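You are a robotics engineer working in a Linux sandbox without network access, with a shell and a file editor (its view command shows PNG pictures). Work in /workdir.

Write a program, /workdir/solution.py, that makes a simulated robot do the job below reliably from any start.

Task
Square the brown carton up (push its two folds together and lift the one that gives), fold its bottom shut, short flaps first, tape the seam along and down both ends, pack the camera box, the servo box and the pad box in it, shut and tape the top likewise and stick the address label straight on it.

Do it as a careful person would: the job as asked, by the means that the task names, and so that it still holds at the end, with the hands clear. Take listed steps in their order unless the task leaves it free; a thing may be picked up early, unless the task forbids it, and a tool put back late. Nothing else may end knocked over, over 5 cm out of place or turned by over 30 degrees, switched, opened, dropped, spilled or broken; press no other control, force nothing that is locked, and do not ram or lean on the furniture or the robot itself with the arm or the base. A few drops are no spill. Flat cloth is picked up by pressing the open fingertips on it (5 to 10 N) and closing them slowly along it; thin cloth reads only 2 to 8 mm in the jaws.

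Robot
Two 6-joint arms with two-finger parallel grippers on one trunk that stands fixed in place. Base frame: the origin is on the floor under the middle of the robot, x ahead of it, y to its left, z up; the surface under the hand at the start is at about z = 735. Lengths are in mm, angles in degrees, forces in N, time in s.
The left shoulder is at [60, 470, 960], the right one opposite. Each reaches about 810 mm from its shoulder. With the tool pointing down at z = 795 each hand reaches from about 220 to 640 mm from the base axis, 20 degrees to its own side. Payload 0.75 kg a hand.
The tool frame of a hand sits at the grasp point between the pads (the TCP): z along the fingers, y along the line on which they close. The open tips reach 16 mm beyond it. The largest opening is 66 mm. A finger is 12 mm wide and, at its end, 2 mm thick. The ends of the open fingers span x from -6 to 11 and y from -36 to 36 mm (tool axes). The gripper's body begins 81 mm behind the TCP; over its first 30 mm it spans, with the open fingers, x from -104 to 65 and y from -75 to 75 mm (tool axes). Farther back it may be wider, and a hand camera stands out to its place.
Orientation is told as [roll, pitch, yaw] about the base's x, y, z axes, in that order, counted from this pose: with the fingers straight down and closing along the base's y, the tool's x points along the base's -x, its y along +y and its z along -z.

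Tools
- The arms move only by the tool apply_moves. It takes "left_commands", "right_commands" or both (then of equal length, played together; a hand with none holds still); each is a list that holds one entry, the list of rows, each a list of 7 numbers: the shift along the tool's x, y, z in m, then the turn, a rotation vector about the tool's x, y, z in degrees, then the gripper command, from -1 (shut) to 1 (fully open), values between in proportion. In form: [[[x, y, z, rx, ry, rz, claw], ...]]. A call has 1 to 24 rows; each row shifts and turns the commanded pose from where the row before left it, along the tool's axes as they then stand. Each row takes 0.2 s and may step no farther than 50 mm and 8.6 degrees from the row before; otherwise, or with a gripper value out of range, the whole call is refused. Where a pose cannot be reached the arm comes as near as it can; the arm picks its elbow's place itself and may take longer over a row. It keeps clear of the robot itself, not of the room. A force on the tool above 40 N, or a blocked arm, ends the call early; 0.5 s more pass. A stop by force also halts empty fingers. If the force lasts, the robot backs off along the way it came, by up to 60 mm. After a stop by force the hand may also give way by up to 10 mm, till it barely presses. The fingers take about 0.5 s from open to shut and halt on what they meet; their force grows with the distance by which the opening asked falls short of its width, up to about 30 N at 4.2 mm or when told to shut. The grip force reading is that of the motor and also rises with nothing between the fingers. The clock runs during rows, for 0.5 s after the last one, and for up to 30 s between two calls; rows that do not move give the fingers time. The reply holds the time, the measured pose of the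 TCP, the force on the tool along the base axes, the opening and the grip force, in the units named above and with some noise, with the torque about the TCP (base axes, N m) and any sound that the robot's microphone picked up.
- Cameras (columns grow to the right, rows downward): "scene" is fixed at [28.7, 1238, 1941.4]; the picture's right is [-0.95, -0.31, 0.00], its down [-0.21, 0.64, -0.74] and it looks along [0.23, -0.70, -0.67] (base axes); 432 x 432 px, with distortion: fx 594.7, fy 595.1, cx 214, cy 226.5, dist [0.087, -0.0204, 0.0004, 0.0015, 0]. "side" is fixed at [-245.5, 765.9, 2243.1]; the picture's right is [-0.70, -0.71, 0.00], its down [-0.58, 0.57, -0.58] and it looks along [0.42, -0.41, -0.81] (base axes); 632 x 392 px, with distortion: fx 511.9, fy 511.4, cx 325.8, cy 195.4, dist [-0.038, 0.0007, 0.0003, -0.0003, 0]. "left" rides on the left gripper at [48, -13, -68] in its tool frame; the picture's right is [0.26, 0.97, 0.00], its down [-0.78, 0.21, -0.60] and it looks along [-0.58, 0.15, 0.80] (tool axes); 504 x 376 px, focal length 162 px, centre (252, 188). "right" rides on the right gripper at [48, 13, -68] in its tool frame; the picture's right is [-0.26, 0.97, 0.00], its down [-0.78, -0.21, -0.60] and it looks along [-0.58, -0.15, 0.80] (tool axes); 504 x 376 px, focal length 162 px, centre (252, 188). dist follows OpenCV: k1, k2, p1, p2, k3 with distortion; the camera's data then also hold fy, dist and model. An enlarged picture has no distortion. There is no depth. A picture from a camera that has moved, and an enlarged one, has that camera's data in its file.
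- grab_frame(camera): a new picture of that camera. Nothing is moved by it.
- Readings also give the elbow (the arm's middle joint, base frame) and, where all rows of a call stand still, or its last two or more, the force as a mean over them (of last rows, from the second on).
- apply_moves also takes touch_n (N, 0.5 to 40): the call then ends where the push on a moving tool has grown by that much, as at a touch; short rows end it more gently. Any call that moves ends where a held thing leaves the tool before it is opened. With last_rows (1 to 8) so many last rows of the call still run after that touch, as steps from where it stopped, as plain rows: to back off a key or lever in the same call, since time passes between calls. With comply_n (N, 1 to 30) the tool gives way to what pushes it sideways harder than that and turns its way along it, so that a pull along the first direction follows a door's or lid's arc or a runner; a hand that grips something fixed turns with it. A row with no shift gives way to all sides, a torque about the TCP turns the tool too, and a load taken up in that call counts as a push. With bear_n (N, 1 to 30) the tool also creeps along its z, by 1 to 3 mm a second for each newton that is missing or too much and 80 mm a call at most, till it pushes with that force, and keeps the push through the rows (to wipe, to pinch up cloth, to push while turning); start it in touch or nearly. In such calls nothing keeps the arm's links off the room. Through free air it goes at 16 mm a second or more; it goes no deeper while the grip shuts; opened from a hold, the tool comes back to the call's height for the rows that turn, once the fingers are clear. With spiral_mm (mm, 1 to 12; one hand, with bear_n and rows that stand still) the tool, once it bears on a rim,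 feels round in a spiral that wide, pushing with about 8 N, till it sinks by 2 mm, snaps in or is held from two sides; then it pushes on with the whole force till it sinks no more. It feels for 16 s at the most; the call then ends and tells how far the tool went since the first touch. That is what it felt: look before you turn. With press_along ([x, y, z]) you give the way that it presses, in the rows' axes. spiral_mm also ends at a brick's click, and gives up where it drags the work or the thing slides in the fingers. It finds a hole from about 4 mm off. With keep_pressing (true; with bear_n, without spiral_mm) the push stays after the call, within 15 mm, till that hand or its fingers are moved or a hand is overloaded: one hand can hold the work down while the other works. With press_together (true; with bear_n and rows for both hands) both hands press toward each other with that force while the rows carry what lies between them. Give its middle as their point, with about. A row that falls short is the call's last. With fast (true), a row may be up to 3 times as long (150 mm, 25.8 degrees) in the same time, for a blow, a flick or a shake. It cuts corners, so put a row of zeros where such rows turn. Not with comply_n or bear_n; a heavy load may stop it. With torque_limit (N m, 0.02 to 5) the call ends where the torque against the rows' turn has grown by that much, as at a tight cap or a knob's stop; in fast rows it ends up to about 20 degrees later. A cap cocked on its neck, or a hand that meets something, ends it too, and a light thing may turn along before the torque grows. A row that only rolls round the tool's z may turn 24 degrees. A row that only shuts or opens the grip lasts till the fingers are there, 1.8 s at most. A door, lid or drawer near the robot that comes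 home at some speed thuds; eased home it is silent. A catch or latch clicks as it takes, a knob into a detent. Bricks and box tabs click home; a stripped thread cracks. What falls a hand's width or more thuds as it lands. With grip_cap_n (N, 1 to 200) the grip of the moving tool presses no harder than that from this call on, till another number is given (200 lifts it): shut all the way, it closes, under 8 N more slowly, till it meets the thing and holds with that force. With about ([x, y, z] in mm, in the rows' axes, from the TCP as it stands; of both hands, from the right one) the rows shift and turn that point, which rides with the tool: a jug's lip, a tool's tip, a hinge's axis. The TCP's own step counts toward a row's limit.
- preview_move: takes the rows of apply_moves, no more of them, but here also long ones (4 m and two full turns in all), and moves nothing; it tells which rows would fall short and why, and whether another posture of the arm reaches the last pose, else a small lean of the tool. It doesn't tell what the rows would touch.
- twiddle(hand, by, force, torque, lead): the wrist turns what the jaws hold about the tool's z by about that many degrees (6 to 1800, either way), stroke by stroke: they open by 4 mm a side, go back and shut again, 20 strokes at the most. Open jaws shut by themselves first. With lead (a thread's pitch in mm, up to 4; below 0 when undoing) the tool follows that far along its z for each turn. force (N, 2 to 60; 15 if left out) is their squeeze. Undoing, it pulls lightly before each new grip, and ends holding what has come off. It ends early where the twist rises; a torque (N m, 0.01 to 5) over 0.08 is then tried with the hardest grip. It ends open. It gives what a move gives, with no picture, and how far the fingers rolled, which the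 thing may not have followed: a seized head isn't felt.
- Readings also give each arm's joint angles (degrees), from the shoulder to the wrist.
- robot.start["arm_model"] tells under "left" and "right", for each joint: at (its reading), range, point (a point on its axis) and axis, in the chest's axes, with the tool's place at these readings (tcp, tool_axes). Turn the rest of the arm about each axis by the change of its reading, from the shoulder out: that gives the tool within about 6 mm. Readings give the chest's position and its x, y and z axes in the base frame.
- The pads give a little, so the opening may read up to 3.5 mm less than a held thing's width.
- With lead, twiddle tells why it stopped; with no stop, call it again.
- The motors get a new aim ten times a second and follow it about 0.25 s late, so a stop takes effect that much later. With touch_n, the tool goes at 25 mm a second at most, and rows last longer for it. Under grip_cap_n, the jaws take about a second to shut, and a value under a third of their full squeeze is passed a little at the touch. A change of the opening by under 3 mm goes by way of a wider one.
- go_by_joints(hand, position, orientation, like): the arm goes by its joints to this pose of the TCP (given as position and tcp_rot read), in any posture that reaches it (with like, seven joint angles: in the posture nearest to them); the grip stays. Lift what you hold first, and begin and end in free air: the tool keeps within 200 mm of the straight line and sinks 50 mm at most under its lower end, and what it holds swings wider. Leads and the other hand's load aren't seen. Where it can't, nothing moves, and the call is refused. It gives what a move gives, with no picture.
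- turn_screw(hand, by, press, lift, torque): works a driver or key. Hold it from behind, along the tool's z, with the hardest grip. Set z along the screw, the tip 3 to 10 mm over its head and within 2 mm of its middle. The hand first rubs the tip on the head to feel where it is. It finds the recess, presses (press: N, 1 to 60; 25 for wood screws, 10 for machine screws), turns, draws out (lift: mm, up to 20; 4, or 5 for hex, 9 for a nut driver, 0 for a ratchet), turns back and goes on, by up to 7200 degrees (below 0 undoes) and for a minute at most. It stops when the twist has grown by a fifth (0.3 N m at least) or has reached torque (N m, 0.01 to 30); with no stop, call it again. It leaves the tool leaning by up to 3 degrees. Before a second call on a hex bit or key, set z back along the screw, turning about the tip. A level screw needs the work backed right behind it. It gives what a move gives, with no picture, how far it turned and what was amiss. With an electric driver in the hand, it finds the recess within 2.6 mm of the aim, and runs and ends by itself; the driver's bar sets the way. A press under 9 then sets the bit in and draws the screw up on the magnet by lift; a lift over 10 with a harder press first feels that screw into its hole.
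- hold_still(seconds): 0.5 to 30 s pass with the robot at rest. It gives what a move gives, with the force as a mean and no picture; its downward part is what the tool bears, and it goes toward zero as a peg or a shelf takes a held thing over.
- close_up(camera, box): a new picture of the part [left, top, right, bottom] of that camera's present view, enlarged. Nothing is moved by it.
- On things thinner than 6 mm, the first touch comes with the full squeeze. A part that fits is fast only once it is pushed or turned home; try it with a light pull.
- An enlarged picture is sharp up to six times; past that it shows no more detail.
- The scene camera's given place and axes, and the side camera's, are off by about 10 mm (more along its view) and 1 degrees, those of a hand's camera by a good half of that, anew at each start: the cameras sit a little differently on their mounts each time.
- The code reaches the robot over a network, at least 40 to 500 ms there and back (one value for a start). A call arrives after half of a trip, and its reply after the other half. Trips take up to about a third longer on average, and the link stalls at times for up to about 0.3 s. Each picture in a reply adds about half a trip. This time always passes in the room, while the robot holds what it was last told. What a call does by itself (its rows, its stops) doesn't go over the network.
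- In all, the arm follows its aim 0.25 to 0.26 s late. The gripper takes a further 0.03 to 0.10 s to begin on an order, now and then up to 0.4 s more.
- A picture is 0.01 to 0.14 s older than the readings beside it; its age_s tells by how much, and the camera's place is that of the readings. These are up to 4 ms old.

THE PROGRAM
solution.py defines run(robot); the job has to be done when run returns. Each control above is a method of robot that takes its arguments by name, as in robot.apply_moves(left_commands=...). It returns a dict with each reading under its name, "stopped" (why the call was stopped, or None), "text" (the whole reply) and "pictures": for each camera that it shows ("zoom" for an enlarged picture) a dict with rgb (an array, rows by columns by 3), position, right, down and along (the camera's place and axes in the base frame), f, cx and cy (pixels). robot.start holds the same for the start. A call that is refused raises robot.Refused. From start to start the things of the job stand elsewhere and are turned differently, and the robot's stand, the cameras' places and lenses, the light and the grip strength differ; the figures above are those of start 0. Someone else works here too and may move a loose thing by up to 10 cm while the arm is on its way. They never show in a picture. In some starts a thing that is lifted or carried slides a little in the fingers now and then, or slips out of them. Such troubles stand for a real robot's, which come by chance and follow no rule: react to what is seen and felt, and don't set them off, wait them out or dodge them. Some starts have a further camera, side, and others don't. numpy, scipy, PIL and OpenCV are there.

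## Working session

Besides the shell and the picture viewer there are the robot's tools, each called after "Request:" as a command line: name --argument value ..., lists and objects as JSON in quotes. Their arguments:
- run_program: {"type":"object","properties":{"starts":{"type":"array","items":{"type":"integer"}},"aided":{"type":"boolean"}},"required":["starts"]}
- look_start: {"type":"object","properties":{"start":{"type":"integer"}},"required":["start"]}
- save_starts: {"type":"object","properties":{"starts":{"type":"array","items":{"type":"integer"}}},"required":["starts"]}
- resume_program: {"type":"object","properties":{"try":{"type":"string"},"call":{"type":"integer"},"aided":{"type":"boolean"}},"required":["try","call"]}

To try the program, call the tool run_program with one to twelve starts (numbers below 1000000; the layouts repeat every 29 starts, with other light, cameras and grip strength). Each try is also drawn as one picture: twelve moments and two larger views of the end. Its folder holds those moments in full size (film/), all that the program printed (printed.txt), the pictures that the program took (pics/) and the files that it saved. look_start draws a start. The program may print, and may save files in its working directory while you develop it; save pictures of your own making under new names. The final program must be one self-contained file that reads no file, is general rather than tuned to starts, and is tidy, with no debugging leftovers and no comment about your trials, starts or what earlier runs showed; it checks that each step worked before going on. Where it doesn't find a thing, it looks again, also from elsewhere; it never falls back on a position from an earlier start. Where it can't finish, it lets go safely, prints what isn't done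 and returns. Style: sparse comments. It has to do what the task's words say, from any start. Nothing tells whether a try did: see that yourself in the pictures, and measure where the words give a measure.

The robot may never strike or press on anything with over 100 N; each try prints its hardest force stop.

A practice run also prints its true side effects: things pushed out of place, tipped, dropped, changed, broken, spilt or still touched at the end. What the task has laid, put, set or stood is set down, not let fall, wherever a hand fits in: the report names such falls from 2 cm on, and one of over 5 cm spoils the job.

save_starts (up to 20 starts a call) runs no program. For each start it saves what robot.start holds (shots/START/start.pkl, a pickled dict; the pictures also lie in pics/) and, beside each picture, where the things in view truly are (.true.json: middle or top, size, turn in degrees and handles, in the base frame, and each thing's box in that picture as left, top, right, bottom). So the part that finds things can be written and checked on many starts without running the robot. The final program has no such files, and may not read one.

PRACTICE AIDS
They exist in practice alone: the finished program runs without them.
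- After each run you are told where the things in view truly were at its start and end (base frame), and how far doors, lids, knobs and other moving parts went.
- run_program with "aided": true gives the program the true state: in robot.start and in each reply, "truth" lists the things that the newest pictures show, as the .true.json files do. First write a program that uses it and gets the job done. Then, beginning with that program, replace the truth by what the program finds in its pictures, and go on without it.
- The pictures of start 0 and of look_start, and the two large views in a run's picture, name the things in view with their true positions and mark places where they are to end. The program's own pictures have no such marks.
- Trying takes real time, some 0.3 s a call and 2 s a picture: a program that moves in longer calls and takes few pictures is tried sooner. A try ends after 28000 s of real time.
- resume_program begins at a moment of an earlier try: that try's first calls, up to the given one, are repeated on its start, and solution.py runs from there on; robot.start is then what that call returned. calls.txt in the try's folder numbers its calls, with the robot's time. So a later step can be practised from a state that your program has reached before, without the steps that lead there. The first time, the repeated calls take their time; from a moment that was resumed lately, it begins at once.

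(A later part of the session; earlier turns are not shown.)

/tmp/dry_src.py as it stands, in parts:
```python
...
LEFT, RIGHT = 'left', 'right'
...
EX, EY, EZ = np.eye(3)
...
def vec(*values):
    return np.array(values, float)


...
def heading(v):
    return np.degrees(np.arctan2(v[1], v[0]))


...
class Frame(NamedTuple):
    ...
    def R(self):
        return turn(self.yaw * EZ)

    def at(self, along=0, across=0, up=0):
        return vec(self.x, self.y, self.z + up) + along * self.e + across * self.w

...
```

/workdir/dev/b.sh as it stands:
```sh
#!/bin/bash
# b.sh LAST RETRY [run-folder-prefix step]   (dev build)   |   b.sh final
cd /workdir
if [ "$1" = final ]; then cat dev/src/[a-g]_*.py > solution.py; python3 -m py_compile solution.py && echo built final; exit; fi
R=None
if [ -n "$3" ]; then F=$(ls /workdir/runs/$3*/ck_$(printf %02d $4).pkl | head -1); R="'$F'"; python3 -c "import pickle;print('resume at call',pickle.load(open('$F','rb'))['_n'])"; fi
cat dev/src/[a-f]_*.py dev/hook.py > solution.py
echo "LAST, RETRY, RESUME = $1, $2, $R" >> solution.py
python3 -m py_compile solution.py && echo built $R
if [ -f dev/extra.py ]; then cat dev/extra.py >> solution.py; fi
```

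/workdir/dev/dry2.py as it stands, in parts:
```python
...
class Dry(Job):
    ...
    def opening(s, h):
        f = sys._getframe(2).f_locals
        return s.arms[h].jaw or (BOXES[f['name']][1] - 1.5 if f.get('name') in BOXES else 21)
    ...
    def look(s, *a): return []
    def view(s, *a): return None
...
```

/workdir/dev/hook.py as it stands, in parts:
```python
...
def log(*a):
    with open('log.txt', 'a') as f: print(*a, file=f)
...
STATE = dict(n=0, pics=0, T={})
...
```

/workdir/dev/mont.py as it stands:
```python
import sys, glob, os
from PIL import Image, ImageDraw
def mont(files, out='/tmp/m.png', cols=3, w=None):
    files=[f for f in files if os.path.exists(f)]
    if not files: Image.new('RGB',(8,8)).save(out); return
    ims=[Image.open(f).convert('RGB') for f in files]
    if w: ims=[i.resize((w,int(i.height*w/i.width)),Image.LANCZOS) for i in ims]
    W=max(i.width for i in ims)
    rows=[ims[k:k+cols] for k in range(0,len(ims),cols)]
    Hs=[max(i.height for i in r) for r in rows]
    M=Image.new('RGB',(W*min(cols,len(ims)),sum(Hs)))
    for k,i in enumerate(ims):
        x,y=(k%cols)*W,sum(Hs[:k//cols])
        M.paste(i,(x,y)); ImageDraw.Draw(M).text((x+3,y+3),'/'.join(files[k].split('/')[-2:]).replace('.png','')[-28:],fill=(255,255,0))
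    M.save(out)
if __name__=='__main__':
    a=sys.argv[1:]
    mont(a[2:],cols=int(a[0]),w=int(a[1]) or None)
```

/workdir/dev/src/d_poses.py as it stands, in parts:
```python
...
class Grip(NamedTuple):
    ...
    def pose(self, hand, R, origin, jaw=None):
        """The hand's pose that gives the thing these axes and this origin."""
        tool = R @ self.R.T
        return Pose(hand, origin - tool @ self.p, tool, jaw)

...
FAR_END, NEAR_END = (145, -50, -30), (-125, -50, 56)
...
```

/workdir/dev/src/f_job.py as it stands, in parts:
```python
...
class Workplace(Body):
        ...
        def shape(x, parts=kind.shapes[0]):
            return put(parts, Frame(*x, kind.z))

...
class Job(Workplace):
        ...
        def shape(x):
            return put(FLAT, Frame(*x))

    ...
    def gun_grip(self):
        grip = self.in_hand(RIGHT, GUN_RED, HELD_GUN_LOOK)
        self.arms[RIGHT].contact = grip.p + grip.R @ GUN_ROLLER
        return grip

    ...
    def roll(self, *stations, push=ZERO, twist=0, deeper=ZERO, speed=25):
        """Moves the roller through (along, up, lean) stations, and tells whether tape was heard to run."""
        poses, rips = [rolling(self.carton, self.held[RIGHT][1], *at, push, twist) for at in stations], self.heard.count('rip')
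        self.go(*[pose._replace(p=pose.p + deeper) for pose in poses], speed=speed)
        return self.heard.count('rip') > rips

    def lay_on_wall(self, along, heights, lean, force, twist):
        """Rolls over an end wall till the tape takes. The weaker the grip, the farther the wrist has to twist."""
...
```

```bash
cd /workdir; W=200 dev/L 100 8 9 a | grep -v "^     fit" | head -150
```

```text
## 100_start5/log.txt
===== 8 tape the bottom, call 297, 402s, cpu 0
   locate (384 -19 -38.8) [49.5 85.7 50.4 88. ] TRUE (387 -23 -39) z861 bB=51 fB=50 lB=88 lW=89 rB=88
  . 302 405s a  r [ 330 -320 1040] e[-1.8 -0.3  0.4] r0.6 F[ 2  0 -1] o39.8   
  . 303 407s g  r [ 374 -311  939] e[0.6 0.3 0.8] r0.3 F[-2 -1  0] o39.8   
  . 304 408s g  r [ 422 -277  848] e[0.4 0.1 0.2] r0.3 F[-4 -3  0] o39.8   
   find tape gun (455 -256 6.7) TRUE [458.0, -257.0, 764.0] 7.0 tilt 0
  . 308 411s a  r [ 422 -277  788] e[-2.8 -1.3 -0.1] r0.5 F[0 1 2] o39.8   
  . 309 412s a  r [ 422 -277  758] e[-3.7 -1.9 -2.4] r0.9 F[-3 -2  2] o39.8   
  . 310 414s a  r [ 422 -277  758] e[-3.5 -1.1 -2.7] r0.9 F[-3 -2  2] o22.1   
  . 311 416s a  r [ 422 -277  938] e[0.2 2.2 2. ] r0.5 F[ 0  1 -7] o21.8   
  . 312 421s a  r [ 549 -245 1158] e[ 2.8 -3.  -2.2] r0.8 F[-4 -2 -4] o22.1   
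  . 313 424s a  r [ 546 -142 1160] e[ 1.2  0.7 -2.1] r0.6 F[-4 -3 -6] o22.1   
   in_hand tape gun sag 49.6 [ 43.6 -16.5  27.5] force 22.4 [[0.42], [0.69], [0.57], [0.69], [0.76], [0.82]]
   in_hand tape gun sag 47.6 [ 42.9 -16.5  28.9] force 22.4 [[0.88], [0.79], [0.88], [0.09], [0.1], [0.18]]
  . 316 426s a  r [ 523 -254 1293] e[ 1.4 -2.2  0.1] r0.1 F[ 4  2 -4] o22.0   
   in_hand tape gun sag 22.6 [ 46.3 -16.5   9.1] force 22.4 [[0.69], [0.12], [0.67], [0.08], [0.08], [0.05]]
  . 319 430s a  r [ 512 -259 1318] e[ 1.  -3.8 -0. ] r0.5 F[ 4  2 -3] o22.0   
   in_hand tape gun sag 14.1 [ 45.7 -16.5   2.5] force 22.2 [[0.6], [0.6], [0.6], [0.13], [0.06], [0.11]]
  . 322 434s a  r [ 497 -266 1341] e[ 0.7 -4.1 -0. ] r0.7 F[ 4  2 -4] o22.1   
   in_hand tape gun sag 5.4 [ 44.2 -16.5  -4.4] force 21.9 [[0.61], [0.58], [0.61], [0.12], [0.07], [0.02]]
  . 325 438s a  r [ 546 -142 1160] e[-0.6  0.6  0.3] r0.3 F[-5 -2 -5] o22.1   
   in_hand tape gun sag -2.2 [ 45.2 -16.5  -8.5] force 22.6 [[0.68], [0.68], [0.76], [0.2], [0.21], [0.1]]
  . 327 441s g  l [ 346   13 1021] e[ 0.6 -0.3  0. ] r0.2 F[-3  4  0] o66.2   
  . 328 443s a  l [346  13 941] e[ 0.1 -2.4  9.5] r1.1 F[0 0 8] o66.1   
  . 329 445s a  l [346  13 930] e[-0.5 -3.3  0.7] r0.4 F[-2  0 30] o65.2   
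  . 330 446s a  r [ 596 -182 1009] e[ 0.8 -2.2 -3.2] r0.5 F[-3 -2 -3] o22.1   
   in_hand tape gun sag 4.9 [ 43.1 -16.5  -3.8] force 21.9 [[0.87], [0.87], [0.87], [0.87], [0.26], [0.22]]
  . 332 448s a  r [ 588 -174 1007] e[ 0.2 -3.3  2.8] r0.6 F[ 1  1 -8] o22.1   
  . 333 449s a  r [ 580 -168 1007] e[-0.2 -2.8 -0. ] r0.5 F[ 6  2 -6] o22.1   
  . 334 451s a  r [ 580 -168 1007] e[ 1.4 -0.9 -1.9] r0.4 F[ 0 -5 -2] o26.8   
  . 335 454s a  r [ 580 -168 1050] e[ 0.4 -1.2  1.1] r0.3 F[ 4 -4 -7] o26.3 HEARD rip, rip  
  . 336 457s a  r [ 582 -169 1050] e[0.8 0.6 3.2] r0.3 F[ 2  0 -7] o21.8   
  . 337 461s a  r [ 496 -100 1116] e[-0.8 -1.3  1.6] r0.3 F[ 5  3 -3] o21.7   
   in_hand tape gun sag -0.4 [ 50.3 -16.5  -7.2] force 21.2 [[0.69], [0.71], [0.75], [0.64], [0.26], [0.12]]
  . 339 463s a  r [ 496 -100 1118] e[-1.5  1.3 -0.2] r0.4 F[0 0 0] o21.7   
  . 340 467s a  r [ 443  -58 1118] e[ 0.3 -2.   1. ] r0.4 F[6 2 1] o21.7   
   TROUBLE the tape does not run unbroken along the seam ['tape:1841', 'tape_seam:1798', 'lay_on_seam:1782']
  . 341 468s a  r [ 443  -58 1130] e[-0.9 -1.7  3.5] r0.3 F[ 0  0 -8] o21.7   
  . 342 470s a  l [338  21 997] e[-0.6 -2.1 -0. ] r0.5 F[ 0  0 -1] o66.0   
  . 343 472s g  l [ 330  320 1040] e[ 0.2 -0.2  0.2] r0.2 F[ 4 -1  1] o66.0   
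  . 344 474s a  r [ 546 -142 1160] e[ 0.6 -1.   0.3] r0.5 F[-4 -2 -6] o21.7   
  . 345 480s a  r [ 489 -279  989] e[ 0.7  0.6 -2.2] r0.6 F[-3 -3 -6] o21.7 HEARD snap  
  . 346 482s a  r [ 422 -277  938] e[1.6 0.5 0.2] r0.1 F[-5 -2 -5] o21.7   
   in_hand tape gun sag 51.6 [ 49.  -16.5  38.1] force 22.2 [[0.61], [0.52], [0.62], [0.82], [0.84], [0.9]]
  . 348 484s a  r [ 488 -270  919] e[-1.4 -1.4  1. ] r0.4 F[ 1  0 -3] o21.7   
  . 349 489s a  r [ 411 -279  770] e[0.5 0.2 2.6] r0.2 F[1 0 0] o21.7   
  . 350 490s a  r [ 409 -279  754] e[1.1 0.2 5.1] r0.3 F[ 1 -2  5] o21.7   
  . 351 491s a  r [ 409 -279  756] e[0.3 0.2 3.1] r0.4 F[ 6  1 -3] o21.7   
  . 352 493s a  r [ 409 -279  756] e[-1.3  0.3  3. ] r0.3 F[ 3  2 -3] o39.8   
  . 353 494s a  r [ 409 -279  887] e[0.4 3.1 1.5] r0.2 F[-1  0 -2] o39.8   
  . 354 496s g  r [ 363 -310  956] e[-0.2 -0.4  0.6] r0.3 F[4 2 0] o39.8   
  . 355 498s g  r [ 330 -320 1040] e[-0.4 -0.3  0. ] r0.4 F[4 1 1] o39.8   
  . 356 500s a  r [ 330 -320 1040] e[-1.9 -0.9  0.4] r0.6 F[ 1  0 -1] o65.8   
   locate (383 -12 -40.6) [53.  85.4 53.1 88. ] TRUE (385 -14 -40) z861 bB=53 fB=53 lB=88 lW=89 rB=88
   locate (383 -12 -40.6) [52.9 84.9 53.  88. ] TRUE (385 -14 -40) z861 bB=53 fB=53 lB=88 lW=89 rB=88
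  . 365 504s a  r [ 330 -320 1040] e[-2.1 -1.   0.6] r0.5 F[2 0 0] o40.1   
  . 366 506s g  r [ 374 -311  939] e[0.2 0.2 0.5] r0.3 F[-3 -2  0] o40.1   
  . 367 508s g  r [ 422 -277  848] e[0.8 0.4 0.1] r0.3 F[-3 -1  1] o40.1   
   find tape gun (457 -256 6.7) TRUE [460.0, -256.0, 764.0] 7.0 tilt 0
  . 371 510s a  r [ 425 -277  788] e[-1.1 -0.6 -0.3] r0.7 F[1 0 1] o40.1   
  . 372 512s a  r [ 425 -277  758] e[-0.7  0.3 -0.6] r0.5 F[2 1 2] o40.1   
  . 373 513s a  r [ 425 -277  758] e[-0.6  0.4 -1.1] r0.2 F[0 1 7] o22.0   
  . 374 515s a  r [ 425 -277  938] e[1.4 0.6 1.4] r0.4 F[ 1  0 -7] o21.9   
  . 375 521s a  r [ 547 -244 1156] e[ 0.1  1.  -3.9] r0.6 F[-3 -2 -4] o21.9   
  . 376 523s a  r [ 541 -139 1160] e[ 1.4  0.  -2.2] r0.4 F[-5 -1 -5] o21.9   
   in_hand tape gun sag 48.9 [ 40.6 -16.5  29.5] force 22.1 [[0.31], [0.69], [0.51], [0.67], [0.71], [0.89]]
   in_hand tape gun sag 48.9 [ 40.6 -16.5  29.5] force 22.1 [[0.91], [0.73], [0.91], [0.11], [0.12], [0.05]]
  . 379 526s a  r [ 523 -254 1293] e[ 2.2 -3.4 -0.1] r0.4 F[ 4  2 -3] o21.7   
   in_hand tape gun sag 29.6 [ 41.8 -16.5  11.6] force 22.1 [[0.74], [0.11], [0.73], [0.04], [0.06], [0.05]]
  . 382 529s a  r [ 512 -259 1318] e[ 1.3 -3.5 -1.2] r0.7 F[ 3  1 -3] o21.5   
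   in_hand tape gun sag 13.4 [ 43.  -16.5   3.3] force 21.8 [[0.61], [0.31], [0.73], [0.07], [0.08], [0.04]]
  . 385 533s a  r [ 497 -266 1341] e[-1.  -2.6  0.2] r0.7 F[ 4  2 -4] o22.1   
   in_hand tape gun sag 5.4 [ 43.5 -16.5  -2.2] force 22.4 [[0.56], [0.64], [0.67], [0.17], [0.11], [0.1]]
  . 388 538s a  r [ 541 -139 1160] e[ 1.3 -1.3 -2.6] r0.5 F[-4 -3 -5] o22.1   
   in_hand tape gun sag -5.5 [ 43.  -16.5 -10.9] force 21.7 [[0.65], [0.68], [0.72], [0.18], [0.21], [0.14]]
  . 390 540s g  l [ 345   21 1021] e[0.2 0.2 0.1] r0.2 F[-3  4 -2] o66.0   
  . 391 542s a  l [345  21 941] e[-0.3 -1.2  8.7] r1.0 F[0 0 7] o65.9   
  . 392 544s a  l [345  21 930] e[-0.9 -2.3  0.6] r0.4 F[-4  3 33] o64.9   
  . 393 546s a  r [ 589 -180 1008] e[ 0.4 -3.6 -0.7] r0.5 F[-5 -2 -3] o22.1   
   in_hand tape gun sag 2.6 [ 41.7 -16.5  -4.2] force 22.2 [[0.91], [0.89], [0.89], [0.89], [0.28], [0.23]]
  . 395 548s a  r [ 580 -173 1006] e[ 1.6 -2.9  2.7] r0.5 F[-1 -1 -8] o22.1   
  . 396 549s a  r [ 573 -167 1006] e[ 1.1 -1.   1.2] r0.5 F[ 6  1 -8] o22.1   
  . 397 551s a  r [ 573 -167 1006] e[-0.8  0.2 -4. ] r0.5 F[ 0 -4 -1] o26.8 HEARD rip  
  . 398 554s a  r [ 573 -167 1049] e[-0.4  0.6  0.1] r0.1 F[ 3 -3 -8] o26.8 HEARD rip, rip  
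  . 399 556s a  r [ 574 -168 1049] e[ 0.6 -1.1  2.5] r0.3 F[ 1  0 -7] o21.9   
  . 400 561s a  r [ 491  -97 1115] e[0.4 0.1 1.1] r0.2 F[ 4  3 -4] o21.9   
   in_hand tape gun sag -3.6 [ 49.4 -16.5  -8.4] force 20.9 [[0.64], [0.64], [0.77], [0.29], [0.19], [0.18]]
  . 402 562s a  r [ 491  -98 1117] e[-0.4  0.2 -1.2] r0.4 F[ 0  0 -2] o21.9   
  . 403 566s a  r [ 440  -54 1118] e[ 0.  -0.6  0.2] r0.7 F[3 1 0] o21.9   
   TROUBLE the tape does not run unbroken along the seam ['tape:1841', 'tape_seam:1798', 'lay_on_seam:1782']
  . 404 568s a  r [ 440  -54 1130] e[-1.   1.   0.4] r0.5 F[ 0  0 -6] o21.9   
  . 405 569s a  l [338  30 997] e[-1.2 -0.4 -1.2] r0.3 F[ 1  0 -2] o65.9   
  . 406 571s g  l [ 330  320 1040] e[ 0.2 -0.4  0.3] r0.4 F[5 0 0] o65.9   
  . 407 574s a  r [ 541 -139 1160] e[ 1.5 -1.3 -4.1] r0.6 F[-4 -2 -4] o21.9   
  . 408 579s a  r [ 489 -279  989] e[ 0.6  1.8 -1.5] r0.5 F[-8 -4 -6] o21.9 HEARD snap  
  . 409 582s a  r [ 422 -277  938] e[ 0.2 -0.1 -1.5] r0.1 F[-3 -2 -4] o21.9   
   in_hand tape gun sag 52.7 [ 47.4 -16.5  38. ] force 22.0 [[0.62], [0.5], [0.63], [0.73], [0.85], [0.91]]
  . 411 583s a  r [ 492 -269  920] e[-0.7 -1.7 -2. ] r0.4 F[ 1  1 -4] o21.9   
  . 412 589s a  r [ 413 -279  770] e[0.4 0.2 2. ] r0.2 F[0 0 0] o21.9   
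  . 413 590s a  r [ 410 -279  755] e[1.7 0.7 5.8] r0.5 F[-1 -2 15] o21.9   
  . 414 591s a  r [ 410 -279  757] e[0.4 0.5 4. ] r0.4 F[4 2 0] o21.9   
  . 415 592s a  r [ 410 -279  757] e[-0.5  0.3  4.1] r0.4 F[ 2  2 -2] o39.8   
  . 416 594s a  r [ 410 -279  888] e[1.4 2.4 1.4] r0.4 F[ 0  0 -1] o39.8   
  . 417 596s g  r [ 363 -310  956] e[-0.3 -0.7  0.4] r0.2 F[4 2 0] o39.8   
  . 418 598s g  r [ 330 -320 1040] e[-0.5 -0.4  0. ] r0.2 F[4 0 1] o39.8   
  . 419 600s a  r [ 330 -320 1040] e[-0.7 -0.8  0. ] r0.2 F[2 0 1] o65.7   
   locate (380 -5 -41.9) [53.1 84.4 53.4 88. ] TRUE (383 -8 -42) z861 bB=53 fB=53 lB=89 lW=88 rB=89
   locate (380 -5 -41.9) [53.  84.1 53.4 88. ] TRUE (383 -8 -42) z861 bB=53 fB=53 lB=89 lW=88 rB=89
  . 428 604s a  r [ 330 -320 1040] e[-0.7 -0.7  0. ] r0.3 F[1 0 0] o39.6   
  . 429 606s g  r [ 374 -311  939] e[0.3 0.6 0.9] r0.2 F[-3 -1  0] o39.6   
  . 430 608s g  r [ 422 -277  848] e[0.6 0.  0.7] r0.3 F[-3 -2  1] o39.6   
   find tape gun (458 -256 6.6) TRUE [461.0, -256.0, 764.0] 7.0 tilt 0
  . 434 610s a  r [ 425 -276  788] e[-1.5 -1.4  0. ] r0.7 F[0 1 2] o39.6   
  . 435 611s a  r [ 425 -276  758] e[-2.3 -0.5 -2.2] r0.5 F[-2 -2  2] o39.6   
  . 436 613s a  r [ 425 -276  758] e[-2.2 -0.6 -3. ] r0.5 F[-5 -1  3] o22.0   
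  . 437 615s a  r [ 425 -276  938] e[-0.4  2.1  2.4] r0.5 F[ 0  1 -6] o21.7   
  . 438 621s a  r [ 545 -240 1156] e[-1.4  0.8 -4.2] r0.9 F[-4 -2 -5] o21.8   
  . 439 623s a  r [ 534 -135 1160] e[ 0.5  0.5 -5.4] r0.7 F[-4 -2 -5] o21.8   
   in_hand tape gun sag 50.5 [ 42.9 -16.5  26.8] force 21.9 [[0.34], [0.43], [0.55], [0.73], [0.71], [0.88]]
   in_hand tape gun sag 50.5 [ 42.9 -16.5  26.8] force 21.9 [[0.85], [0.41], [0.83], [0.09], [0.09], [0.18]]
  . 442 625s a  r [ 523 -254 1293] e[ 0.9 -0.7  0.2] r0.2 F[ 4  2 -2] o21.8   
   in_hand tape gun sag 28.9 [ 44.3 -16.5  10.6] force 22.1 [[0.42], [0.15], [0.71], [0.06], [0.09], [0.09]]
  . 445 629s a  r [ 512 -259 1318] e[ 1.  -2.  -0.2] r0.6 F[ 4  2 -4] o21.8   
   in_hand tape gun sag 16.1 [ 45.  -16.5   2.9] force 21.9 [[0.8], [0.37], [0.8], [0.14], [0.11], [0.09]]
  . 448 633s a  r [ 497 -266 1341] e[-0.2 -3.4  1.9] r0.4 F[ 2  0 -4] o22.1   
   in_hand tape gun sag 6.2 [ 42.5 -16.5  -4.7] force 22.2 [[0.62], [0.62], [0.62], [0.12], [0.11], [0.07]]
  . 451 638s a  r [ 534 -135 1160] e[ 0.5 -0.1 -1.3] r0.5 F[-4 -3 -5] o22.1   
   in_hand tape gun sag 1.6 [ 42.9 -16.5  -8.4] force 22.1 [[0.66], [0.69], [0.71], [0.41], [0.16], [0.17]]
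  . 453 640s g  l [ 343   29 1021] e[0.6 0.3 0.2] r0.4 F[-2  4  0] o65.9   
  . 454 642s a  l [343  29 941] e[ 0.1 -2.   7.5] r1.2 F[ 0 -1  8] o65.7   
  . 455 644s a  l [343  29 930] e[-0.1 -2.5  0.6] r0.2 F[-3  3 32] o65.3   
  . 456 646s a  r [ 584 -175 1007] e[ 1.7  0.6 -1.2] r0.6 F[-4 -2 -3] o22.1   
   in_hand tape gun sag 8.2 [ 41.4 -16.5  -5.1] force 22.1 [[0.88], [0.88], [0.92], [0.86], [0.33], [0.18]]
  . 458 647s a  r [ 576 -166 1005] e[ 1.2 -1.4  1.6] r0.6 F[ 0  0 -7] o22.1   
  . 459 648s a  r [ 569 -160 1005] e[ 0.6 -2.3  0.1] r0.4 F[ 6  1 -6] o22.1   
  . 460 650s a  r [ 569 -160 1005] e[ 2.1 -0.8 -0.3] r0.3 F[ 0 -5 -3] o26.3 HEARD rip  
  . 461 653s a  r [ 569 -160 1048] e[ 1.6 -1.   1.6] r0.2 F[ 4 -3 -8] o26.3 HEARD rip, rip  
  . 462 656s a  r [ 570 -161 1048] e[0.7 0.6 4.1] r0.3 F[ 5  2 -5] o22.2   
  . 463 660s a  r [ 489  -88 1113] e[0.9 0.7 1.6] r0.6 F[ 5  4 -5] o22.1   
   in_hand tape gun sag 3.6 [ 48.4 -16.5  -8.9] force 22.1 [[0.66], [0.64], [0.75], [0.57], [0.19], [0.12]]
  . 465 662s a  r [ 490  -88 1115] e[-0.2  2.5  0.2] r0.4 F[ 1  0 -1] o22.1   
  . 466 666s a  r [ 440  -43 1116] e[-0.1 -1.3  1.8] r0.1 F[4 2 0] o22.1   
   TROUBLE the tape does not run unbroken along the seam ['tape:1841', 'tape_seam:1798', 'lay_on_seam:1782']
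  . 467 667s a  r [ 440  -43 1128] e[-0.5  2.7 -0.6] r0.2 F[ 0  1 -7] o22.1   
  . 468 669s a  l [336  38 997] e[-1.8 -0.3  0.3] r0.3 F[ 0  0 -3] o66.0   
  . 469 671s g  l [ 330  320 1040] e[ 0.3 -0.4  0.4] r0.3 F[ 4 -1  0] o66.0   
  . 470 673s a  r [ 534 -135 1160] e[ 1.8  1.5 -3.9] r0.7 F[-4 -3 -4] o22.1   
  . 471 678s a  r [ 482 -279  981] e[-0.2  1.6 -0.1] r0.3 F[-4 -1 -5] o22.1 HEARD snap  
  . 472 681s a  r [ 422 -277  938] e[-0.1  1.8 -0.5] r0.3 F[-4 -1 -5] o22.1   
```

```bash
cd /workdir; cat > dev/extra.py <<'E'
def tl(self, tag):
    v = self.view(RIGHT); rim = self.carton
    ims = [v.rgb] + [v.rgb for v in self.look(self.pose(RIGHT).p + self.pose(RIGHT).R @ self.arms[RIGHT].contact, 70, ())]
    Image.fromarray(np.hstack([cv2.resize(np.clip(im, 0, 255).astype('u1'), (int(im.shape[1] * 376 / im.shape[0]), 376)) for im in ims])).save('s%04d.jpg' % STATE['n'], quality=85)
    T = STATE['T']['red tape gun']; R = self.pose(RIGHT).R
    d = vec(*T['handles'][0]) - vec(*T['centre'])
    log('   >>', STATE['n'], tag, 'open', self.opening(RIGHT), 'Mz %.2f' % (vec(*self.reply['right_moment']) @ R[:, 2]),
        'F', (vec(*self.reply['right_force']) @ rim.R).round(1), 'lean %.1f %.1f' % (heading((d[2], d @ rim.e)), heading((d[2], d @ rim.w))), 'handle', ((vec(*T['handles'][0]) - rim.at()) @ rim.R).round(1), 'tcp', ((self.pose(RIGHT).p - rim.at()) @ rim.R).round(1), T['yaw'], T['tilt'], T['foot_top_z'][0] - rim.z, 'rips', self.heard.count('rip'))
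def experiment(self):
    rim = self.carton; inward = -rim.e
    _, low, lean = FAR_END
    self.roll((135, low, lean), speed=50); tl(self, 'before')
    self.lay_on_wall(125, (low, -7), lean, 5.5, 5); tl(self, 'laid')
    self.roll((127, -7, lean)); tl(self, 'released')
    self.roll((127, 18, -20), speed=40); tl(self, 'up')
    self.roll((105, 18, 0), speed=40); tl(self, 'over')
    self.gun_grip()
    self.roll((105, 12, 0)); tl(self, 'down')
    for along, lean in (105, 0), (85, 4), (65, 8), (45, 10):
        self.roll((along, 10, lean), push=-8 * EZ); tl(self, 'seam %d' % along)
    for along, lean in (45, 10), (25, 10), (5, 12):
        self.roll((along, 10, lean), push=-14 * EZ); tl(self, 'seam hard %d' % along)
_steps = Job.steps
Job.steps = lambda self: _steps(self)[:9] + [('exp', lambda: experiment(self))]
E
dev/b.sh 9 0 099_start5 9
```

```text
resume at call 331
built '/workdir/runs/099_start5/ck_09.pkl'
```

Request:
resume_program --try "099_start5" --call 331 --aided true

```text
start 5: the program ran to its end; ended at 485 s after 55 calls; force stops 0; side effects: carton back bottom is still touched; carton front bottom is still touched; pk gun is still touched; picture: runs/101_start5/film.png
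truly, at the start (base frame, mm): brown carton middle [352.0, 107.0, 737.0], turned -62.0 degrees; camera box middle [372.0, 333.0, 752.0], turned 22.0 degrees; brown carton inside top [312.0, 86.0, 813.0], turned -62.0 degrees; servo box middle [490.0, 302.0, 755.0], turned -31.0 degrees; pad box middle [570.0, 131.0, 751.0], turned 144.0 degrees; address label middle [333.0, -451.0, 810.0], turned -81.0 degrees; brown carton back bottom flap middle [343.0, -67.0, 746.0], turned to 0.0 degrees (shut 90.0, open 0.0); brown carton right bottom flap middle [363.0, -97.0, 739.0], turned to -0.0 degrees (shut 90.0, open 0.0); brown carton back wall middle [422.0, -26.0, 746.0], turned to 178.0 degrees (shut 90.0, open 0.0); brown carton right wall middle [438.0, -57.0, 739.0], turned to 2.0 degrees (shut 90.0, open 0.0); brown carton left top flap middle [411.0, 177.0, 743.0], turned to 0.0 degrees (shut 90.0, open 0.0); brown carton left wall middle [336.0, 138.0, 743.0], turned to 2.0 degrees (shut 90.0, open 0.0); brown carton front top flap middle [431.0, 148.0, 737.0], turned to 0.0 degrees (shut 90.0, open 0.0); brown carton front bottom flap middle [273.0, 65.0, 737.0], turned to 0.0 degrees (shut 90.0, open 0.0); brown carton back top flap middle [500.0, 15.0, 746.0], turned to 0.0 degrees (shut 90.0, open 0.0); brown carton right top flap middle [513.0, -18.0, 739.0], turned to -0.0 degrees (shut 90.0, open 0.0)
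truly, at the end (base frame, mm): brown carton middle [339.0, -81.0, 861.0], turned -39.0 degrees; camera box middle [293.0, 350.0, 752.0], turned 19.0 degrees; brown carton inside top [387.0, -21.0, 906.0], turned -39.0 degrees; servo box middle [526.0, 314.0, 755.0], turned -28.0 degrees; pad box middle [550.0, 195.0, 751.0], turned 148.0 degrees; address label middle [333.0, -451.0, 810.0], turned -81.0 degrees; brown carton left bottom flap middle [330.0, 24.0, 907.0], turned to 92.2 degrees (shut 90.0, open 0.0); brown carton front bottom flap middle [363.0, -51.0, 912.0], turned to 90.4 degrees (shut 90.0, open 0.0); brown carton back bottom flap middle [412.0, 8.0, 912.0], turned to 90.5 degrees (shut 90.0, open 0.0); red tape gun middle [418.0, -29.0, 1075.0], turned -10.0 degrees; brown carton left wall middle [300.0, 48.0, 861.0], turned to 89.3 degrees (shut 90.0, open 0.0); brown carton back wall middle [436.0, 38.0, 861.0], turned to 90.7 degrees (shut 90.0, open 0.0); brown carton right bottom flap middle [445.0, -68.0, 906.0], turned to 92.6 degrees (shut 90.0, open 0.0); brown carton left top flap middle [300.0, 48.0, 776.0], turned to -0.0 degrees (shut 90.0, open 0.0); brown carton right wall middle [475.0, -92.0, 861.0], turned to 89.3 degrees (shut 90.0, open 0.0); brown carton front top flap middle [339.0, -80.0, 773.0], turned to 1.5 degrees (shut 90.0, open 0.0)
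truly, parts that move: brown carton back bottom flap turns from 90 (shut) to 0 (open) degrees: 0 at the start, 0 to 90.5 on the way, 90.5 at the end; brown carton right bottom flap turns from 90 (shut) to 0 (open) degrees: -0 at the start, -0 to 92.6 on the way, 92.6 at the end; brown carton back wall turns from 90 (shut) to 0 (open) degrees: 178 at the start, 90.7 to 178 on the way, 90.7 at the end; brown carton right wall turns from 90 (shut) to 0 (open) degrees: 2 at the start, 2 to 89.3 on the way, 89.3 at the end; brown carton left top flap turns from 90 (shut) to 0 (open) degrees: 0 at the start, 0 to 0 on the way, -0 at the end; brown carton left wall turns from 90 (shut) to 0 (open) degrees: 2 at the start, 2 to 89.3 on the way, 89.3 at the end; brown carton front top flap turns from 90 (shut) to 0 (open) degrees: 0 at the start, 0 to 1.8 on the way, 1.5 at the end; brown carton front bottom flap turns from 90 (shut) to 0 (open) degrees: 0 at the start, 0 to 90.4 on the way, 90.4 at the end
```

```bash
cd /workdir; W=250 dev/L 101 9 9 | tail -50; python3 dev/mont.py 2 900 $(ls runs/101*/s0*.jpg | sed -n '2,11p')
```

```text
## 101_start5/log.txt
===== 9 exp, call 331, 446s, cpu 0
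   >> 335 before open 21.7 Mz -0.02 F [ 0.9  0.6 -8.6] lean 19.1 -0.3 handle [284.4   2.1 142.5] tcp [256.7   4.7  95.4] 140.0 90 -111.5 rips 0
   >> 341 laid open 26.4 Mz -0.77 F [ 5.3  0.1 -7.2] lean 17.7 -0.6 handle [271.7   3.5 181.5] tcp [246.6   6.4 136. ] 141.0 92 -74.5 rips 3
   >> 345 released open 21.9 Mz -0.06 F [ 3.6  4.7 -6. ] lean 17.5 -2.4 handle [269.6   3.  177.5] tcp [246.1   8.2 136.1] 137.0 92 -79.5 rips 3
   >> 349 up open 22.1 Mz 0.02 F [ 2.2  4.1 -5.9] lean 8.3 -2.6 handle [237.4   1.5 224.5] tcp [220.5   7.6 180.2] 134.0 92 -36.5 rips 3
   >> 353 over open 22.1 Mz 0.12 F [ 1.4  5.4 -3.9] lean -11.1 -2.7 handle [138.4   0.2 249.5] tcp [136.4   6.3 203.2] 44.0 93 1.5 rips 3
   in_hand tape gun sag 2.6 [ 47.9 -16.5  -6.3] force 22.3 [[0.73], [0.67], [0.79], [0.54], [0.22], [0.22]]
   >> 358 down open 22.1 Mz 0.07 F [0.2 0.9 0.6] lean -10.6 -9.4 handle [138.1  -2.6 248.5] tcp [136.    8.8 203.1] 51.0 99 -0.5 rips 3
   >> 362 seam 105 open 22.1 Mz 0.33 F [0.1 0.7 9. ] lean -9.8 -9.5 handle [140.9  -2.9 247.5] tcp [137.1   8.2 202.3] 54.0 99 -1.5 rips 3
   >> 366 seam 85 open 22.1 Mz 0.08 F [2.9 3.9 2.6] lean -14.6 -9.5 handle [105.9  -4.1 249.5] tcp [106.2   7.6 204.4] 28.0 99 -1.5 rips 3
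   >> 370 seam 65 open 22.1 Mz -0.00 F [1.4 3.7 1.3] lean -18.7 -9.7 handle [ 68.3  -3.6 250.5] tcp [ 71.9   8.3 205.3] 11.0 99 -1.5 rips 3
   >> 374 seam 45 open 22.1 Mz -0.00 F [0.8 4.3 3.1] lean -20.5 -9.6 handle [ 40.5  -4.2 250.5] tcp [ 45.5   6.9 205.4] 4.0 99 -2.5 rips 3
   >> 378 seam hard 45 open 22.1 Mz -0.07 F [1.1 3.6 6.8] lean -21.6 -10.5 handle [ 37.5  -5.3 249.5] tcp [ 43.2   6.7 205.2] 3.0 99 -2.5 rips 3
   >> 382 seam hard 25 open 22.1 Mz -0.22 F [1.7 2.7 5.7] lean -22.0 -10.0 handle [ 19.7  -5.5 249.5] tcp [ 25.5   7.  205. ] 2.0 99 -2.5 rips 3
   >> 386 seam hard 5 open 22.1 Mz -0.38 F [ 3.8 -3.   9.5] lean -25.5 -9.0 handle [ -8.1   0.4 248.5] tcp [  0.8  11.2 203.7] -10.0 98 -3.5 rips 3
===== END call 386, 484s
```

View /tmp/m.png

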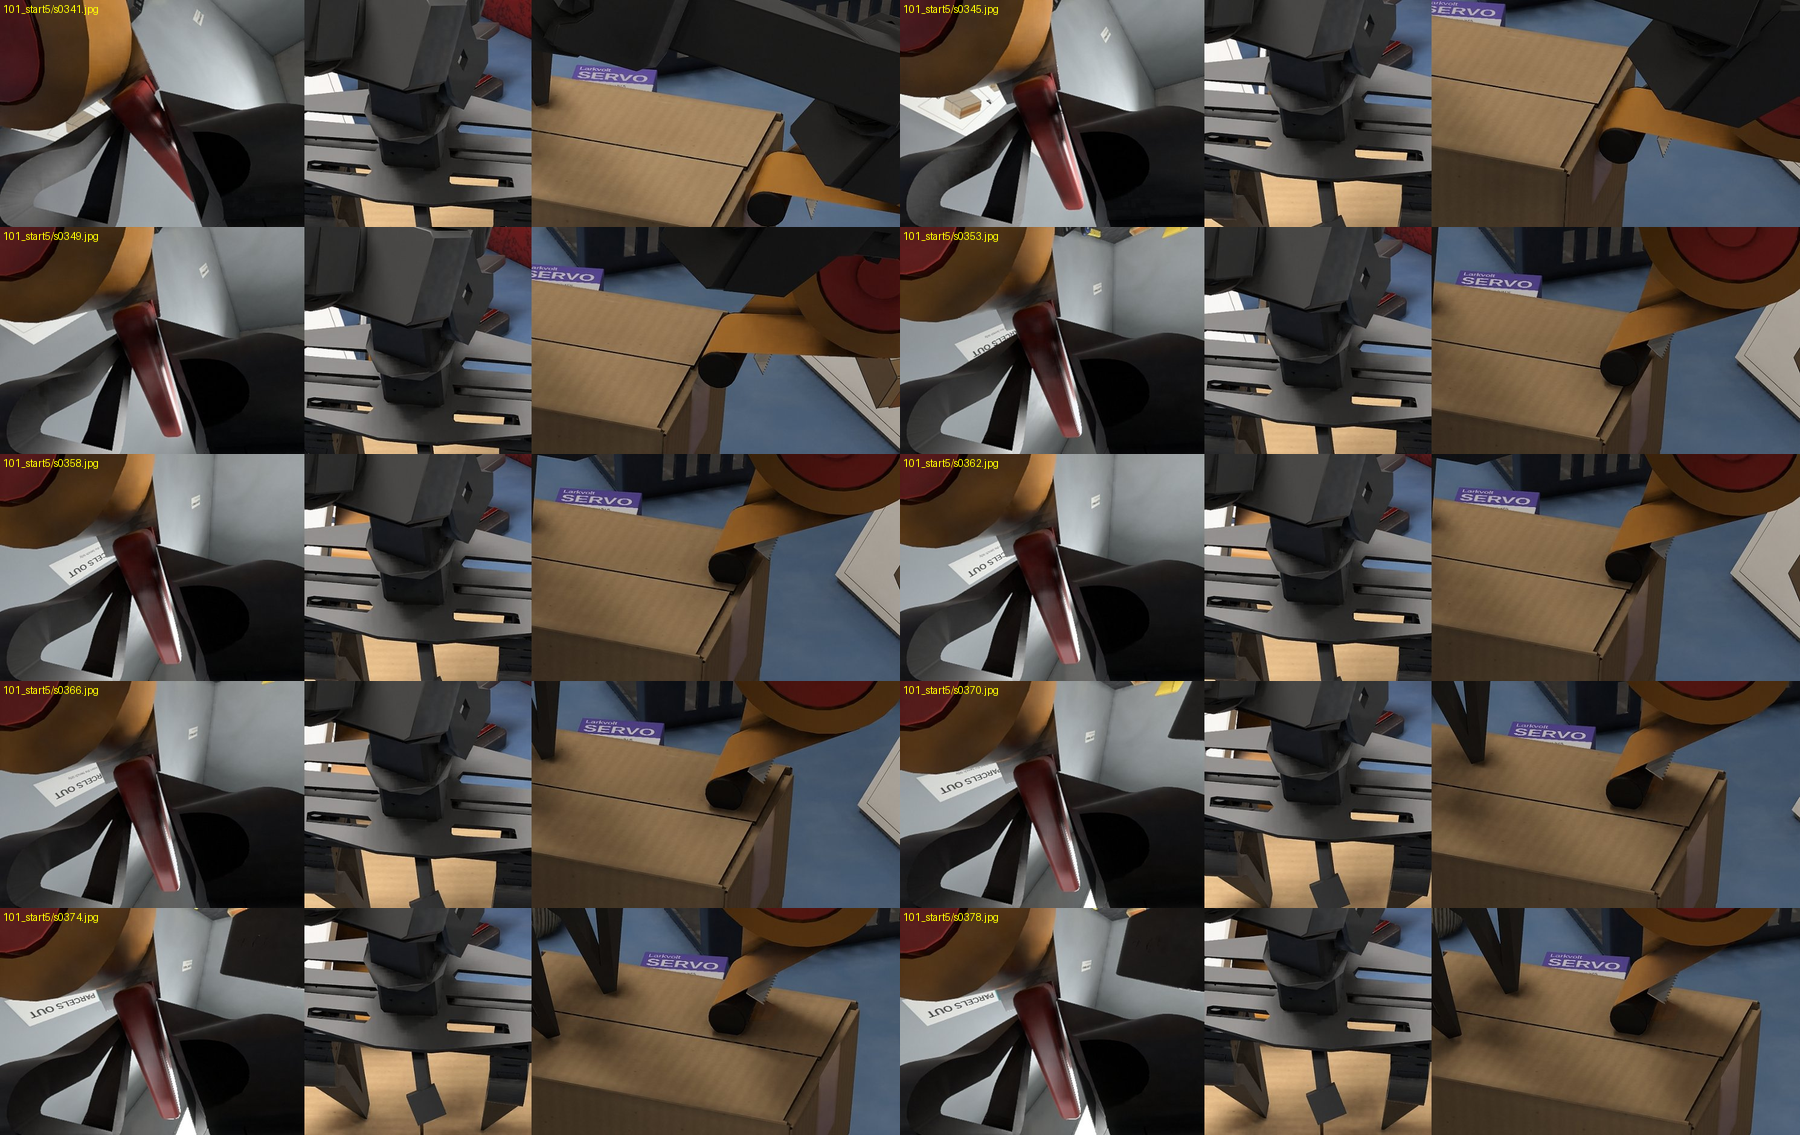

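```bash
cd /workdir; ls runs/101*/v0* runs/099*/v0*inhand*; python3 dev/mont.py 3 640 $(ls runs/101*/v0*inhand* runs/099*/v0*inhand* | head -9)
```

```text
runs/099_start5/v0314_inhand.jpg
runs/099_start5/v0315_inhand.jpg
runs/099_start5/v0318_inhand.jpg
runs/099_start5/v0321_inhand.jpg
runs/099_start5/v0324_inhand.jpg
runs/099_start5/v0326_inhand.jpg
runs/099_start5/v0331_inhand.jpg
runs/099_start5/v0360_inhand.jpg
runs/099_start5/v0389_inhand.jpg
runs/099_start5/v0418_inhand.jpg
runs/101_start5/v0354_inhand.jpg
```

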